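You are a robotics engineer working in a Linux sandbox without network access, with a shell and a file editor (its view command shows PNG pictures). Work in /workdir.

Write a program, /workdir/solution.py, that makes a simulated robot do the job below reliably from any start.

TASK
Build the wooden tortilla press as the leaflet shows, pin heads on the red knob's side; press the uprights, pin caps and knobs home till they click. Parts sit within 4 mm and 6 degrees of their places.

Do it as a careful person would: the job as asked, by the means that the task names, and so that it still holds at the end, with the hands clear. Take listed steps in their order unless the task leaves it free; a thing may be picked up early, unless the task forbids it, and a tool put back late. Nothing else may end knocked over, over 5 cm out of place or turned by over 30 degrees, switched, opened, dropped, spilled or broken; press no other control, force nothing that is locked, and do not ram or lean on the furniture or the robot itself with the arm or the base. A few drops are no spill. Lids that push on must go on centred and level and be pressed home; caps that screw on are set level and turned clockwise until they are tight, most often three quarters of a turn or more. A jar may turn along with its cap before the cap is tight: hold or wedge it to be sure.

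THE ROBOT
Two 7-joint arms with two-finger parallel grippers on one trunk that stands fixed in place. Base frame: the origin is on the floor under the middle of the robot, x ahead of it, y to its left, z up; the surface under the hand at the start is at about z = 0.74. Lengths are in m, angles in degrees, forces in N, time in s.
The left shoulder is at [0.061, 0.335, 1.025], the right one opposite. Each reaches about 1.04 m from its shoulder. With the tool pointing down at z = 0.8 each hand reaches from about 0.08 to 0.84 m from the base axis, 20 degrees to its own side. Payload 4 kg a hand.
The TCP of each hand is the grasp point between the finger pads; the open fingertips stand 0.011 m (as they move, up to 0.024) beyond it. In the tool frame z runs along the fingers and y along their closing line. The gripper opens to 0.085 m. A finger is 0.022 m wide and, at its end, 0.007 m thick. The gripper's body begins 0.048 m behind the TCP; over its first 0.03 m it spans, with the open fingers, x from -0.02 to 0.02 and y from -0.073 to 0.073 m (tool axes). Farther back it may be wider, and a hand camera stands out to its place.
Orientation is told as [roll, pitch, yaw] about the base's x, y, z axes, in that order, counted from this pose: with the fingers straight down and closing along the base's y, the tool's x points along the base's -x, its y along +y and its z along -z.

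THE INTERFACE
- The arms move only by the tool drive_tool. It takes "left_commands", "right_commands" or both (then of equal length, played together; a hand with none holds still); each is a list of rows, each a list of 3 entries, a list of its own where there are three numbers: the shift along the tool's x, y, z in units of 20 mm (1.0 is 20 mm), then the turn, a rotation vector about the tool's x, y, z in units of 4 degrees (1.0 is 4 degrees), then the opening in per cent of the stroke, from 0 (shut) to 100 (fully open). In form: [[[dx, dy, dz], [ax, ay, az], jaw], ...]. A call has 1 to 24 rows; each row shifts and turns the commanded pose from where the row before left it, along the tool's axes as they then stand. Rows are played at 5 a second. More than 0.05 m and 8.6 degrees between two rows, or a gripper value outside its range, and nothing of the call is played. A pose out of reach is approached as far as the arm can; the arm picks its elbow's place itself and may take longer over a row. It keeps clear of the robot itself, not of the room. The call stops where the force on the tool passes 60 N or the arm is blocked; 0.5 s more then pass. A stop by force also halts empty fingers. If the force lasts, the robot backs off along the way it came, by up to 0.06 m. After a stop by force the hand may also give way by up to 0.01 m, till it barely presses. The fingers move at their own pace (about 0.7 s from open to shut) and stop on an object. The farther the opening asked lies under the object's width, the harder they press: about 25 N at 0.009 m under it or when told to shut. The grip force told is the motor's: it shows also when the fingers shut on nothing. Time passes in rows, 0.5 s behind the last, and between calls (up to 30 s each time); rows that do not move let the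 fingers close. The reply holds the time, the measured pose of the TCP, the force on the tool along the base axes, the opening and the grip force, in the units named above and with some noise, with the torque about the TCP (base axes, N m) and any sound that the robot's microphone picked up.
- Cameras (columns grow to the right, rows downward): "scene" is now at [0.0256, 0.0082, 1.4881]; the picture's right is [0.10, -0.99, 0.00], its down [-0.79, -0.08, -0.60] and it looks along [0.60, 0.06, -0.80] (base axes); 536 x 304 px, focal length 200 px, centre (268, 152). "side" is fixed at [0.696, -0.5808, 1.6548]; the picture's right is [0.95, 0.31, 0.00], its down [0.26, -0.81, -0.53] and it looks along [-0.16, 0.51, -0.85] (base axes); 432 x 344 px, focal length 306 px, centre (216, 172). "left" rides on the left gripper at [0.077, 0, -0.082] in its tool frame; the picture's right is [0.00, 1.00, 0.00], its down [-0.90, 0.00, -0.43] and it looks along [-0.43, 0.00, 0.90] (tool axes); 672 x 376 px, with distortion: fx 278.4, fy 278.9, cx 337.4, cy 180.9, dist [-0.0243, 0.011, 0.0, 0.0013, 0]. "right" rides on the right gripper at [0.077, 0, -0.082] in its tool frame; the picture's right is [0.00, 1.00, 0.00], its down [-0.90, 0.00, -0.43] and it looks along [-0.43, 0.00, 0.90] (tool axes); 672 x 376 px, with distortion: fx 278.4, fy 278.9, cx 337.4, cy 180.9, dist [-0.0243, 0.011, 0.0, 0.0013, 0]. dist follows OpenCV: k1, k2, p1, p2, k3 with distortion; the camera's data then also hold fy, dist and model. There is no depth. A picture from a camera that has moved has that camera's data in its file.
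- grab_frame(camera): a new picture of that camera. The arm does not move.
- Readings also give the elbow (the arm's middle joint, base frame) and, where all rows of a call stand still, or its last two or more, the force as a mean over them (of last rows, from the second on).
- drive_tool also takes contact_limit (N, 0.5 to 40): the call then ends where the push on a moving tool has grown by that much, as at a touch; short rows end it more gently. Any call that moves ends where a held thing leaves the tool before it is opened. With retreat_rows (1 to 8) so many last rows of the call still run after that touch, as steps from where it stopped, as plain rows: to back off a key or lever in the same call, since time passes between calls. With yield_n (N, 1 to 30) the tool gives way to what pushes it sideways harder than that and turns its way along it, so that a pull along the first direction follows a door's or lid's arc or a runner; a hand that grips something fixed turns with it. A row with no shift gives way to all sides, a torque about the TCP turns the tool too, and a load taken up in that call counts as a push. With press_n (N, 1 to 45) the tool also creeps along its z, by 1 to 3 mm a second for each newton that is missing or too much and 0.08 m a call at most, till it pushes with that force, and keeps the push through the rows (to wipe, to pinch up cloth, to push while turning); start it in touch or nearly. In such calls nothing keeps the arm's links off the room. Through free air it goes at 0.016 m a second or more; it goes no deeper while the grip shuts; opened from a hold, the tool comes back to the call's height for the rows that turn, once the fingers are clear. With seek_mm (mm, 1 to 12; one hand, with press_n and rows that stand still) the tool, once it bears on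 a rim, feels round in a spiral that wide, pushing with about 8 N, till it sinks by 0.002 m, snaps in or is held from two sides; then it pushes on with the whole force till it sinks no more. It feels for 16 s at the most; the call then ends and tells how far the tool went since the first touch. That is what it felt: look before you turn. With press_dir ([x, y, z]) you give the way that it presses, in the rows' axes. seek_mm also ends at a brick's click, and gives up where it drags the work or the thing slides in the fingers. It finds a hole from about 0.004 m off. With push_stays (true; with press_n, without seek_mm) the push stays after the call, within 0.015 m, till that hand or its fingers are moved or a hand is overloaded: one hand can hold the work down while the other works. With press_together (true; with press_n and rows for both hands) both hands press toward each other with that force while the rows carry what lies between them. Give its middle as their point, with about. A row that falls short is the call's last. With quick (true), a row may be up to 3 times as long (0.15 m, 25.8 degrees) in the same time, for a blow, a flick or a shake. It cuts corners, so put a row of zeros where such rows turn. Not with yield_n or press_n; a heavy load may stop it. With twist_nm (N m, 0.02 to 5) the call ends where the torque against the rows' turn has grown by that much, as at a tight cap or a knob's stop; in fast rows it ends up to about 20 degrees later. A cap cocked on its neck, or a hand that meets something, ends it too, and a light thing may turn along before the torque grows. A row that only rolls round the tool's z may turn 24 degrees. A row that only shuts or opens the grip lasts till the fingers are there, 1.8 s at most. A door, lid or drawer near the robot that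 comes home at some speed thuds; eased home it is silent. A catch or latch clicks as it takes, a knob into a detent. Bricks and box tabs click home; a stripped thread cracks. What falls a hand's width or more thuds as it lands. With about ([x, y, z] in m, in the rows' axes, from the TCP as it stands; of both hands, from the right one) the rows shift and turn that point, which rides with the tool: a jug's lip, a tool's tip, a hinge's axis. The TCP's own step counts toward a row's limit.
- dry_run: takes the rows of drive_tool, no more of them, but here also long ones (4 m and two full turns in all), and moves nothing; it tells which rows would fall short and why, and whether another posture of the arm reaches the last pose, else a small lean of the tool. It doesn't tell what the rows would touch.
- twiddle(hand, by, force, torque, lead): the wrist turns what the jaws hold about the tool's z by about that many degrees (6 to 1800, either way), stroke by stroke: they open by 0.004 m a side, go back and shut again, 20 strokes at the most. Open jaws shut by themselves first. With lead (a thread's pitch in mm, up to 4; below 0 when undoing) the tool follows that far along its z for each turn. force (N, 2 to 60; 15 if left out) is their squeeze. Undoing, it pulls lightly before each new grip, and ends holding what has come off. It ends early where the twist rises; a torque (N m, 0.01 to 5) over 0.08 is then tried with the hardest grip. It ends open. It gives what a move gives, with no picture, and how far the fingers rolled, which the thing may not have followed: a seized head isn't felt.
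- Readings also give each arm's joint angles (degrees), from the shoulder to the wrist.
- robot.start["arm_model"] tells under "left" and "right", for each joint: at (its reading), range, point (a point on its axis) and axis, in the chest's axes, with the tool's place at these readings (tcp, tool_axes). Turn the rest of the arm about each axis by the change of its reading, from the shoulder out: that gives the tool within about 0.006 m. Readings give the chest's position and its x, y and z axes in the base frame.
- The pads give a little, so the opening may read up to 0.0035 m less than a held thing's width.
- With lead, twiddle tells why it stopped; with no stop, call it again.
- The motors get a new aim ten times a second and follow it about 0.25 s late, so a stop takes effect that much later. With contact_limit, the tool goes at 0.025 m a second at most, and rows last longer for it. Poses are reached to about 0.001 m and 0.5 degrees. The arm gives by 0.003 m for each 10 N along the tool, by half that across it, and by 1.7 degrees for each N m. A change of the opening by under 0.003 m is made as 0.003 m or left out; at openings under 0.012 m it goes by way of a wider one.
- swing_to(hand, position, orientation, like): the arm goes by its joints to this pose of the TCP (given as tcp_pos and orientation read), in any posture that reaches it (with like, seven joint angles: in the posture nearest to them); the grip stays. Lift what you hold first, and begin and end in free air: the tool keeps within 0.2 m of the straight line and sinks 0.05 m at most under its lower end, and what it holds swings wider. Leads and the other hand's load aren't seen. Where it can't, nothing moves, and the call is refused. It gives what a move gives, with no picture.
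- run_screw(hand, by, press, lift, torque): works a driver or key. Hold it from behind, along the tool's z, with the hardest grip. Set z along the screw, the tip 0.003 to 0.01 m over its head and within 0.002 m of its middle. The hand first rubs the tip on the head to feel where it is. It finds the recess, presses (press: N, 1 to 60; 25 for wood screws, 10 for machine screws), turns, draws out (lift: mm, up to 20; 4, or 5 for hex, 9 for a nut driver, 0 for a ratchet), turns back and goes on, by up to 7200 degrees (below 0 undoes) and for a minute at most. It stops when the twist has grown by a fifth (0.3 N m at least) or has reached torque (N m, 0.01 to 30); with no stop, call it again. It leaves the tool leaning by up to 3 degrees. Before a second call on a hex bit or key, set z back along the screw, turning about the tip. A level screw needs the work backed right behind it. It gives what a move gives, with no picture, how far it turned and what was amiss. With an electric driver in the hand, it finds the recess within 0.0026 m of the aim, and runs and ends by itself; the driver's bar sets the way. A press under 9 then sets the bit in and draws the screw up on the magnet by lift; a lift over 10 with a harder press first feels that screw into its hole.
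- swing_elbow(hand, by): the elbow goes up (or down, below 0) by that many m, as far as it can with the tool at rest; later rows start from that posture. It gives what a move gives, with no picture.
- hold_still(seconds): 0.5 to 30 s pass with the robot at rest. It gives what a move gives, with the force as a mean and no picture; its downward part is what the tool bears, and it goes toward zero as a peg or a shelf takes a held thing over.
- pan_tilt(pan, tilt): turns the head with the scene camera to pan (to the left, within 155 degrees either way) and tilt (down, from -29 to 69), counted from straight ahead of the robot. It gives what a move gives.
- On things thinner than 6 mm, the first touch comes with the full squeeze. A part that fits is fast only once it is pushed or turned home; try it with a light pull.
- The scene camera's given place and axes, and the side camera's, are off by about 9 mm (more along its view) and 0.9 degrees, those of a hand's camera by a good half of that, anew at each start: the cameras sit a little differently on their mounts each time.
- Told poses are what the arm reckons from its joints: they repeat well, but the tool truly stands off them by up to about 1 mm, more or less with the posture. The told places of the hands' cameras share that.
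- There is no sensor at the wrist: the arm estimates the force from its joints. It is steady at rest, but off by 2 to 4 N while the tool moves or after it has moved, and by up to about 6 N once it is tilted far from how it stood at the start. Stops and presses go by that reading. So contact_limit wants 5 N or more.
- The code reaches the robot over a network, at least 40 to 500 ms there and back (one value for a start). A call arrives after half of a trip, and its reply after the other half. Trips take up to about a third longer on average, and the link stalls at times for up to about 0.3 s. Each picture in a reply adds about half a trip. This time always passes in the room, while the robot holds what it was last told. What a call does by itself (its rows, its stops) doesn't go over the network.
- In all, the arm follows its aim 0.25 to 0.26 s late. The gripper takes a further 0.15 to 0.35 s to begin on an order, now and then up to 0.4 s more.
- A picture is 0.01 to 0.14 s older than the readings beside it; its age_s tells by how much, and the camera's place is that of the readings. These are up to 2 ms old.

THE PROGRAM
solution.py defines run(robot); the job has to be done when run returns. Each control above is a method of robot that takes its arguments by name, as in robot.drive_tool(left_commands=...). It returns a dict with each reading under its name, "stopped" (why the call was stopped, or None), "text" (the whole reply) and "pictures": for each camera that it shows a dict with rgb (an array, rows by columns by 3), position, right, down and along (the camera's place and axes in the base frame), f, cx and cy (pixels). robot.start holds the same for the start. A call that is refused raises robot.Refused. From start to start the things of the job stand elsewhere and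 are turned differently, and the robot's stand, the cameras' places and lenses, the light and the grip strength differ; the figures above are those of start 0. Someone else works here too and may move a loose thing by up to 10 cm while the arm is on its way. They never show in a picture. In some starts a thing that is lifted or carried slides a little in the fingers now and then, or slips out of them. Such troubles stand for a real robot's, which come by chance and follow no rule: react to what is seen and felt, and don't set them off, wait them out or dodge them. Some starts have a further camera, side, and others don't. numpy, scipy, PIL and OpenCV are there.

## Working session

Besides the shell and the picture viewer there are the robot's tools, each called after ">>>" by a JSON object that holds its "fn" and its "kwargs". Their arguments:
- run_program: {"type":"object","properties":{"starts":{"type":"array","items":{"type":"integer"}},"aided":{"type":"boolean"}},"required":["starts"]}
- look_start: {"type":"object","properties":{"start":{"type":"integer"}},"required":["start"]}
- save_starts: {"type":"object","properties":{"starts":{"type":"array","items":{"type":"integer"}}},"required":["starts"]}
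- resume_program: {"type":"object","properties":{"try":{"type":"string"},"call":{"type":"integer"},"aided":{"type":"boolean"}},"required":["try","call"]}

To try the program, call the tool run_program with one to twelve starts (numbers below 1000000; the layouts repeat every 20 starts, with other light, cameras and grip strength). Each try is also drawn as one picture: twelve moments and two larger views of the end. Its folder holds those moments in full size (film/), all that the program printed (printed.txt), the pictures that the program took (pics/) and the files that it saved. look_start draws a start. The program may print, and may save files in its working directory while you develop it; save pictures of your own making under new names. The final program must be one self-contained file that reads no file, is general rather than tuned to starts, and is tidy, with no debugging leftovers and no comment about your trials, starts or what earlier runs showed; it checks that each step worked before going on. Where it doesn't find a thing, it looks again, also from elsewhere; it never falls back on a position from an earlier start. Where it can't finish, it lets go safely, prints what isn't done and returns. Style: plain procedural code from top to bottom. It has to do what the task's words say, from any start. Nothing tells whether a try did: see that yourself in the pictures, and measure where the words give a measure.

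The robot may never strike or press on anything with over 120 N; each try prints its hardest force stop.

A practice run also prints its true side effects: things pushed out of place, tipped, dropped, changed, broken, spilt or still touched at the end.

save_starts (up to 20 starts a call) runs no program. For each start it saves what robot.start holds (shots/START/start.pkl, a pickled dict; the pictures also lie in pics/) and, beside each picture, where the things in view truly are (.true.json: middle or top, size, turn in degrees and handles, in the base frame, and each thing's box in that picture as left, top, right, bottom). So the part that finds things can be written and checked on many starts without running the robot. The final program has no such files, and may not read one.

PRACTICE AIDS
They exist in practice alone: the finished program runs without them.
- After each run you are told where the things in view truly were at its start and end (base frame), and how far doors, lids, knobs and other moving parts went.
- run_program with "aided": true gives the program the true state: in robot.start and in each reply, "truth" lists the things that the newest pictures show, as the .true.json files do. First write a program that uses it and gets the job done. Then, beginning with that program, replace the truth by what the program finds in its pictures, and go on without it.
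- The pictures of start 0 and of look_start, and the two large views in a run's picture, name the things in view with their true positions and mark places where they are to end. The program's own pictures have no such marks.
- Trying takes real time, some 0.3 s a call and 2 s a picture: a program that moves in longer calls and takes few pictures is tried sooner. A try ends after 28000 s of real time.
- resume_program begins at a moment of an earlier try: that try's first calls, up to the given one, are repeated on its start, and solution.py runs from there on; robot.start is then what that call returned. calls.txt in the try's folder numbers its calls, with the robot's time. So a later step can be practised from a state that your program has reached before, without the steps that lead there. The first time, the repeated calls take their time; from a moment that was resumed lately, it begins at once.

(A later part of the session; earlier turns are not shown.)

```bash
cd /workdir && ls && cat build.sh && cat p1_geom.py p2_fit.py
```

```text
build.sh
cal4.pkl
cal7.pkl
col.py
colours.npy
dbg.py
dev.py
dims.py
found0.pkl
found1.pkl
found10.pkl
found11.pkl
found12.pkl
found13.pkl
found14.pkl
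found15.pkl
found16.pkl
found17.pkl
found18.pkl
found19.pkl
found2.pkl
found3.pkl
found4.pkl
found5.pkl
found6.pkl
found7.pkl
found8.pkl
found9.pkl
label.py
labels.pkl
lib0.py
main.py
o1.txt
o2.txt
p1_geom.py
p2_fit.py
p3_find.py
p4_arm.py
p5_a_plan.py
p5_b_see.py
par.sh
pics
runs
shots
show.py
solution.py
start0
t1.py
t2.py
t3.py
t4.py
t5.py
t6.py
t7.py
t8.py
tab.py
tab.txt
#!/bin/bash
# dev build: parts + dbg + given main
cat p1_geom.py p2_fit.py $(ls p3_find.py 2>/dev/null) p4_arm.py $(ls p5_*.py 2>/dev/null) dbg.py ${1:-main.py} > solution.py && python3 -c "import ast;ast.parse(open('solution.py').read())" && wc -l solution.py
"""Builds the wooden tortilla press in the order of its leaflet.

Every part has a small model of convex solids. Colour finds the parts in the hand cameras'
pictures, the models' edges place them exactly, and a height map of the table tells which
grasps and paths are free. Poses are 4 x 4 matrices in the base frame; lengths are in m.
"""
import cv2
import numpy as np
from scipy.spatial import ConvexHull
from scipy.spatial.transform import Rotation

HANDS = ("left", "right")
OTHER = {"left": "right", "right": "left"}
EX, EY, EZ = np.eye(3)
STROKE = 0.085
TOOL_DOWN = np.diag([-1.0, 1.0, -1.0])


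# ---------------------------------------------------------------- poses

def unit(v):
    return v / np.maximum(np.linalg.norm(v, axis=-1, keepdims=True), 1e-12)


def frame(rotation=None, at=(0, 0, 0)):
    pose = np.eye(4)
    pose[:3, 3] = at
    if rotation is not None:
        pose[:3, :3] = rotation
    return pose


def shift(x, y, z):
    return frame(at=(x, y, z))


def turn(axis, degrees):
    return frame(Rotation.from_rotvec(np.radians(degrees) * unit(np.asarray(axis, float))).as_matrix())


def moved(pose, by):
    return frame(at=by) @ pose


def inv(pose):
    return np.linalg.inv(pose)


def carry(pose, points):
    return points @ pose[:3, :3].T + pose[:3, 3]


def rotvec(rotation):
    return Rotation.from_matrix(rotation).as_rotvec()


def apart(a, b):
    """Distance (m) and angle (degrees) between two poses."""
    return np.linalg.norm(a[:3, 3] - b[:3, 3]), np.degrees(np.linalg.norm(rotvec(a[:3, :3].T @ b[:3, :3])))


def twisted(pose, twist, about):
    rotation = Rotation.from_rotvec(twist[3:]).as_matrix()
    return frame(rotation, about + twist[:3] - rotation @ about) @ pose


# ---------------------------------------------------------------- shapes

def box(x, y, z):
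    return np.array([[a, b, c] for a in x for b in y for c in z], float)


def circle(radius, count=24):
    angles = np.arange(count) * 2 * np.pi / count
    return radius * np.column_stack([np.cos(angles), np.sin(angles)])


def lathe(*profile):
    """Points of a body turned about z, from (radius, z) pairs."""
    return np.vstack([np.column_stack([circle(r), np.full(24, z)]) for r, z in profile])


def slab(half, outline):
    """Points of an outline in (y, z), drawn out along x."""
    return np.array([[x, y, z] for x in (-half, half) for y, z in outline])


def solid(points):
    hull = ConvexHull(points)
    edges = []
    for i, neighbours in enumerate(hull.neighbors):
        for k, j in enumerate(neighbours):
            if j > i and hull.equations[i, :3] @ hull.equations[j, :3] < 0.9999:
                a, b = points[np.delete(hull.simplices[i], k)]
                edges.append([a, b, hull.equations[i, :3], hull.equations[j, :3]])
    corners = points[hull.vertices]
    middle = (corners.min(0) + corners.max(0)) / 2
    return {"planes": np.unique(np.round(hull.equations, 6), axis=0), "corners": corners, "edges": edges,
            "faces": points[hull.simplices], "middle": middle,
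            "radius": np.linalg.norm(corners - middle, axis=1).max()}


def mark(loop, normal):
    """Edges of an outline that lies in a face, such as the rim of a hole."""
    return [[a, b, normal, normal] for a, b in zip(loop, np.roll(loop, 1, axis=0))]


def slot(x, y, half=(0.0063, 0.0123)):
    return mark(np.array([[x + a * half[0], y + b * half[1], 0] for a, b in ((-1, -1), (1, -1), (1, 1), (-1, 1))]), EZ)


def bore(half, y, z):
    rim = circle(SINK_RADIUS, 16) + (y, z)
    return [e for s in (-1, 1) for e in mark(np.column_stack([np.full(16, s * half), rim]), s * EX)]


def skin(solids, spacing):
    """Points spread over the surface of the solids."""
    points = []
    for body in solids:
        for face in body["faces"]:
            a, b, c = np.roll(face, -np.argmin([np.linalg.norm(face[i - 1] - face[i - 2]) for i in range(3)]), axis=0)
            s = np.linspace(0, 1, int(max(np.linalg.norm(b - a), np.linalg.norm(c - a)) / spacing * 1.5) + 2)
            t = np.linspace(0, 1, int(np.linalg.norm(c - b) / spacing * 1.5) + 2)
            points.append((a + s[:, None, None] * (b - a + t[None, :, None] * (c - b))).reshape(-1, 3))
    points = np.vstack(points)
    cells = np.round(points / spacing)
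    order = np.argsort(-np.abs(points - points.mean(0)).sum(1))
    kept = points[order][np.unique(cells[order], axis=0, return_index=True)[1]]
    return np.vstack([kept] + [body["corners"] for body in solids])


def model(colour, bodies, marks=(), spacing=0.002):
    """A part: its solids, and sample points along every edge that a picture may show."""
    solids = [solid(points) for points in bodies]
    samples = []
    for a, b, n1, n2 in [e for body in solids for e in body["edges"]] + list(marks):
        length = np.linalg.norm(b - a)
        count = max(1, int(round(length / (spacing if length > 0.03 else 0.002))))
        samples += [[a + (b - a) * (k + 0.5) / count, (b - a) / length, n1, n2] for k in range(count)]
    at, along, n1, n2 = np.array(samples).transpose(1, 0, 2)
    bend = (n1 * n2).sum(1)
    corners = np.vstack([body["corners"] for body in solids])
    return {"colour": colour, "solids": solids, "corners": corners, "at": at, "along": along, "n1": n1, "n2": n2,
            "sharp": (bend < 0.6) | (bend > 0.99999), "middle": (corners.min(0) + corners.max(0)) / 2,
            "size": np.ptp(corners, axis=0)}


# ---------------------------------------------------------------- the kit

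SINK_RADIUS = 0.0062
TENON = 0.018
CHEEK_X, POST_X, SLOT_Y = 0.034, 0.022, 0.110
CHEEK_HOLE, POST_HOLE = 0.020, 0.060
BASE_THICK, BLOCK_THICK, BOARD_THICK = 0.032, 0.028, 0.006
PLATE_PEG = np.array([0.057, -0.057, 0.020])
LEVER_PEG = np.array([0.0, 0.227, 0.013])
PEG_HEIGHT = 0.012
PIN_HEAD = 0.014
PIN_SHAFT = {"long pin": 0.099, "short pin": 0.075}
CAP_HEIGHT = 0.016
SOCKET_X, SOCKET_Y = (-0.085, -0.028, 0.028, 0.085), 0.07


def upright(hole):
    arch = [(-0.018, 0), (0.018, 0)] + [(y, hole + z) for y, z in circle(0.018) if z > -1e-9]
    tenon = box((-0.006, 0.006), (-0.012, 0.012), (-TENON, 0.002))
    return model("dark", [slab(0.009, arch), tenon], bore(0.009, 0, hole))


def pin(shaft):
    return model("steel", [lathe((0.011, 0), (0.011, PIN_HEAD - 0.002), (0.009, PIN_HEAD)),
                           lathe((0.005, 0.001), (0.005, -shaft + 0.002), (0.0035, -shaft))])


def peg(at):
    return lathe((0.004, -0.001), (0.004, PEG_HEIGHT)) + at


MODELS = {
    "base": model("wood", [box((-0.09, 0.09), (-0.14, 0.14), (-BASE_THICK, 0))],
                  [e for s in (-1, 1) for e in slot(s * CHEEK_X, SLOT_Y) + slot(s * POST_X, -SLOT_Y)], 0.005),
    "plate": model("wood", [box((-0.085, 0.085), (-0.085, 0.085), (0, 0.020)),
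                            box((-0.011, 0.011), (-0.069, 0.074), (0.019, 0.047)),
                            slab(0.023, [(0.060, 0.004), (0.060, 0.036)] + list(circle(0.016) + (SLOT_Y - 0.0005, CHEEK_HOLE))),
                            peg(PLATE_PEG)], bore(0.023, SLOT_Y, CHEEK_HOLE), 0.004),
    "lever": model("wood", [slab(0.012, [(0.249, -0.013), (0.249, 0.013)] + list(circle(0.013))), peg(LEVER_PEG)],
                   bore(0.012, 0, 0), 0.004),
    "cheek": upright(CHEEK_HOLE),
    "post": upright(POST_HOLE),
    "long pin": pin(PIN_SHAFT["long pin"]),
    "short pin": pin(PIN_SHAFT["short pin"]),
    "cap": model("brass", [lathe((0.011, 0), (0.011, CAP_HEIGHT - 0.002), (0.009, CAP_HEIGHT))]),
    "red knob": model("red", [lathe((0.0105, 0), (0.0105, 0.017)),
                              lathe((0.0105, 0.015), (0.014, 0.019), (0.014, 0.0225), (0.008, 0.0275))]),
    "green knob": model("green", [lathe((0.0105, 0), (0.0105, 0.020)),
                                  lathe((0.0105, 0.017), (0.0208, 0.022), (0.0208, 0.027), (0.0115, 0.0355))]),
    "block": model("pale", [box((-0.115, 0.115), (-0.105, 0.105), (-BLOCK_THICK, 0))],
                   [e for x in SOCKET_X for e in slot(x, SOCKET_Y, (0.0067, 0.0127))], 0.005),
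    "board": model("white", [box((-0.135, 0.135), (-0.15, 0.15), (-BOARD_THICK, 0))], (), 0.008),
    "leaflet": model("white", [slab(0.21, [(0, 0), (0.135, 0.265), (0.193, 0)])], (), 0.01),
}


def kind(name):
    return name.rstrip(" 12")


def shape(name):
    return MODELS[kind(name)]


# ---------------------------------------------------------------- the gripper

def tip_reach(gap):
    """How far the fingertips stand beyond the TCP at this opening."""
    return np.sqrt(0.0572 ** 2 - (gap / 2 - 0.0052) ** 2) - 0.0328


def finger_bodies(gap):
    half, tip, share = gap / 2, tip_reach(gap), gap / STROKE
    knuckle = (0.056 + 0.012 * share ** 0.8, -0.062 - 0.026 * share)
    links = [(half + 0.001, tip - 0.040), (half + 0.014, tip - 0.039), (half + 0.032, tip - 0.043),
             (half + 0.033, tip - 0.053), (0.006, -0.078), (0.035, -0.097)] + list(circle(0.007, 6) + knuckle)
    one = [box((-0.011, 0.011), (half, half + 0.007), (tip - 0.0375, tip)),
           slab(0.008, [(half + 0.006, tip - 0.004), (half + 0.012, tip - 0.006), (half + 0.014, tip - 0.040),
                        (half + 0.006, tip - 0.040)]),
           slab(0.0195, links)]
    return [points * (1, side, 1) for points in one for side in (1, -1)]


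HAND_BODIES = [slab(0.0195, [(-0.02, -0.047), (0.02, -0.047), (-0.042, -0.08), (0.042, -0.08), (-0.04, -0.1), (0.04, -0.1)]),
               lathe((0.039, -0.096), (0.039, -0.16)),
               lathe((0.041, -0.16), (0.046, -0.35)),
               box((-0.058, -0.03), (-0.019, 0.019), (-0.12, -0.082)),
               np.array([[x, y, z] for y in (-0.016, 0.016) for x, z in
                         ((0.066, -0.094), (0.091, -0.082), (0.102, -0.105), (0.077, -0.118), (0.036, -0.126))]),
               box((0.03, 0.088), (-0.046, 0.046), (-0.171, -0.142))]


# ---------------------------------------------------------------- pictures and edge fitting

CAMERA_AXES = np.array([[0, 1, 0], [-0.9026, 0, -0.4305], [-0.4305, 0, 0.9026]]).T
MOUNT = {hand: frame(CAMERA_AXES, (0.077, 0, -0.0811)) for hand in HANDS}


def make_view(hand, picture, tools, gaps):
    """A picture without lens distortion, with the places of both hands when it was taken."""
    lens = np.array([[picture["f"], 0, picture["cx"]], [0, picture.get("fy", picture["f"]), picture["cy"]], [0, 0, 1]])
    height, width = picture["rgb"].shape[:2]
    maps = cv2.initUndistortRectifyMap(lens, np.array(picture.get("dist", np.zeros(5)), float), None, lens,
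                                       (width, height), cv2.CV_32FC1)
    rgb = cv2.remap(np.asarray(picture["rgb"], np.float32), *maps, cv2.INTER_CUBIC, borderMode=cv2.BORDER_REPLICATE)
    rgb = np.clip(rgb, 0, 255)
    red, green, blue = np.moveaxis(cv2.GaussianBlur(rgb, (0, 0), 0.6), 2, 0) + 15
    tones = np.dstack([np.sqrt((red + 2 * green + blue) / 400) * 2, 1.5 * np.log(red / green), 0.7 * np.log(blue / green)])
    return {"hand": hand, "lens": lens, "rgb": rgb, "tones": tones, "tools": tools, "gaps": gaps}


def camera(view):
    return view["tools"][view["hand"]] @ MOUNT[view["hand"]]


def project(view, points):
    """Pixels of points in the base frame, and the points in the camera's frame."""
    local = carry(inv(camera(view)), points)
    return (local / np.maximum(local[..., 2:], 0.005)) @ view["lens"][:2].T, local


def inside(view, pixels, border):
    height, width = view["rgb"].shape[:2]
    return ((pixels > border) & (pixels < (width - 1 - border, height - 1 - border))).all(-1)


def hand_solids(view):
    if "hands" not in view:
        view["hands"] = [(view["tools"][hand], solid(points)) for hand in HANDS
                         for points in finger_bodies(view["gaps"][hand]) + HAND_BODIES[:1 if hand == view["hand"] else None]]
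    return view["hands"]


def hidden(points, eye, bodies, grow):
    """Which points lie behind one of the placed solids, when these are grown by so much."""
    result = np.zeros(len(points), bool)
    rays = unit(points - eye)
    for pose, body in bodies:
        towards = carry(pose, body["middle"]) - eye
        near = np.flatnonzero(~result & (towards @ towards - (rays @ towards) ** 2 < (body["radius"] + abs(grow)) ** 2))
        if len(near):
            normals = body["planes"][:, :3] @ pose[:3, :3].T
            offsets = body["planes"][:, 3] - normals @ pose[:3, 3] - grow
            here, there = points[near] @ normals.T + offsets, eye @ normals.T + offsets
            cut = here / np.where(np.abs(here - there) < 1e-12, 1e-12, here - there)
            enter = np.where(here > 0, np.where(there > 0, np.inf, cut), 0).max(1)
            result[near] = enter < np.where((there > 0) & (here <= 0), cut, 1).min(1)
    return result


def placed_solids(poses, names):
    return [(poses[name], body) for name in names for body in shape(name)["solids"]]


def visible_edges(view, name, poses):
    """Indices of the part's edge samples that the view shows."""
    part, eye = shape(name), camera(view)[:3, 3]
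    towards = unit(carry(inv(poses[name]), eye) - part["at"])
    one, two = (part["n1"] * towards).sum(1), (part["n2"] * towards).sum(1)
    outline = one * two < 0
    index = np.flatnonzero(outline | (part["sharp"] & (np.minimum(one, two) > 0.2)))
    points = carry(poses[name], part["at"][index])
    pixels, local = project(view, points)
    keep = inside(view, pixels, 5) & (local[:, 2] > 0.03)
    index, points = index[keep], points[keep]
    keep = ~hidden(points, eye, placed_solids(poses, [n for n in poses if n != "leaflet" or n == name]), -0.0003)
    index, points = index[keep], points[keep]
    return index[~hidden(points, eye, hand_solids(view), 0.0012)]


def match_edges(view, points, along, reach):
    """Looks across each edge for the picture's edge: its offset in pixels, its strength, and
    how that offset changes as the point moves."""
    pixels, local = project(view, points)
    tangent = unit(project(view, points + 0.0005 * along)[0] - pixels)
    normal = tangent @ [[0, 1], [-1, 0]]
    steps = np.arange(-reach - 1.5, reach + 1.51, 0.5)
    profile = 0
    for side in (-1, 0, 1):
        spots = pixels[:, None] + steps[:, None] * normal[:, None] + side * tangent[:, None]
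        profile = profile + cv2.remap(view["tones"], spots.astype(np.float32), None, cv2.INTER_LINEAR,
                                      borderMode=cv2.BORDER_REPLICATE) / 3
    slope = np.linalg.norm(profile[:, 4:] + profile[:, 3:-1] - profile[:, 1:-3] - profile[:, :-4], axis=2) / 3
    steps, before, here, after = steps[3:-3], slope[:, :-2], slope[:, 1:-1], slope[:, 2:]
    peaks = np.where((here >= before) & (here > after), here, 0)
    best = np.arange(len(points)), np.argmax(peaks * np.exp(-(steps / reach) ** 2), axis=1)
    fine = 0.25 * (before - after)[best] / np.minimum((before - 2 * here + after)[best], -1e-6)
    scaled = normal * np.diag(view["lens"])[:2] / local[:, 2:]
    change = np.column_stack([scaled, -(scaled * local[:, :2]).sum(1) / local[:, 2]]) @ camera(view)[:3, :3].T
    return steps[best[1]] + np.clip(fine, -0.5, 0.5), peaks[best], change


def freedom(shifts, degrees, axes=np.eye(3)):
    """The twists that a fit may use, each as large as its expected error."""
    twists = np.zeros((6, 6))
    twists[:3, :3], twists[3:, 3:] = axes * shifts, axes * np.radians(degrees)
    return twists


def fit(views, poses, groups, reaches=(5, 4, 3, 2, 2, 1.5), mounts=None):
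    """Moves each group of parts, given as (names, freedom), until its edges lie on those of the
    pictures. With mounts (a freedom), the cameras' seats on the hands are corrected too.
    Returns the new poses and, for each part, the share and the number of edge points found."""
    poses = dict(poses)
    size = 6 * len(groups) + 12 + 3 * len(views)
    total, shown = np.zeros(size), {}
    for step, reach in enumerate(reaches):
        system, pull = np.eye(size), -total
        found = {name: [0, 0] for names, _ in groups for name in names}
        pivots = [carry(poses[names[0]], shape(names[0])["middle"]) for names, _ in groups]
        for v, view in enumerate(views):
            lens_pose = camera(view)
            seat, sway = 6 * (len(groups) + HANDS.index(view["hand"])), 6 * len(groups) + 12 + 3 * v
            for g, (names, free) in enumerate(groups):
                for name in names:
                    if step % 2 == 0:
                        shown[v, name] = visible_edges(view, name, poses)
                    index = shown[v, name]
                    if len(index) == 0:
                        continue
                    points = carry(poses[name], shape(name)["at"][index])
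                    offset, strength, change = match_edges(view, points, shape(name)["along"][index] @ poses[name][:3, :3].T, reach)
                    rows = np.zeros((len(index), size))
                    rows[:, 6 * g:6 * g + 6] = np.hstack([change, np.cross(points - pivots[g], change)]) @ free
                    if mounts is not None:
                        local = change @ lens_pose[:3, :3]
                        rows[:, seat:seat + 6] = -np.hstack([local, np.cross(carry(inv(lens_pose), points), local)]) @ mounts
                    rows[:, sway:sway + 3] = change * VIEW_SWAY
                    offset = offset - rows[:, sway:sway + 3] @ total[sway:sway + 3]
                    weight = np.clip((strength - 0.015) / 0.06, 0, 1) / (1 + (offset / (0.3 * reach)) ** 2) / reach ** 2
                    system += rows.T @ (rows * weight[:, None])
                    pull = pull + rows.T @ (weight * offset)
                    found[name][0] += np.sum((strength > 0.03) & (np.abs(offset) < 1))
                    found[name][1] += len(index)
        change = np.linalg.solve(system, pull)
        total += change
        for g, (names, free) in enumerate(groups):
            for name in names:
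                poses[name] = twisted(poses[name], free @ change[6 * g:6 * g + 6], pivots[g])
        for k, hand in enumerate(HANDS if mounts is not None else ()):
            seat = 6 * (len(groups) + k)
            MOUNT[hand] = MOUNT[hand] @ twisted(np.eye(4), mounts @ change[seat:seat + 6], np.zeros(3))
    return poses, {name: (hits / max(count, 1), hits) for name, (hits, count) in found.items()}


VIEW_SWAY = 0.0002
```

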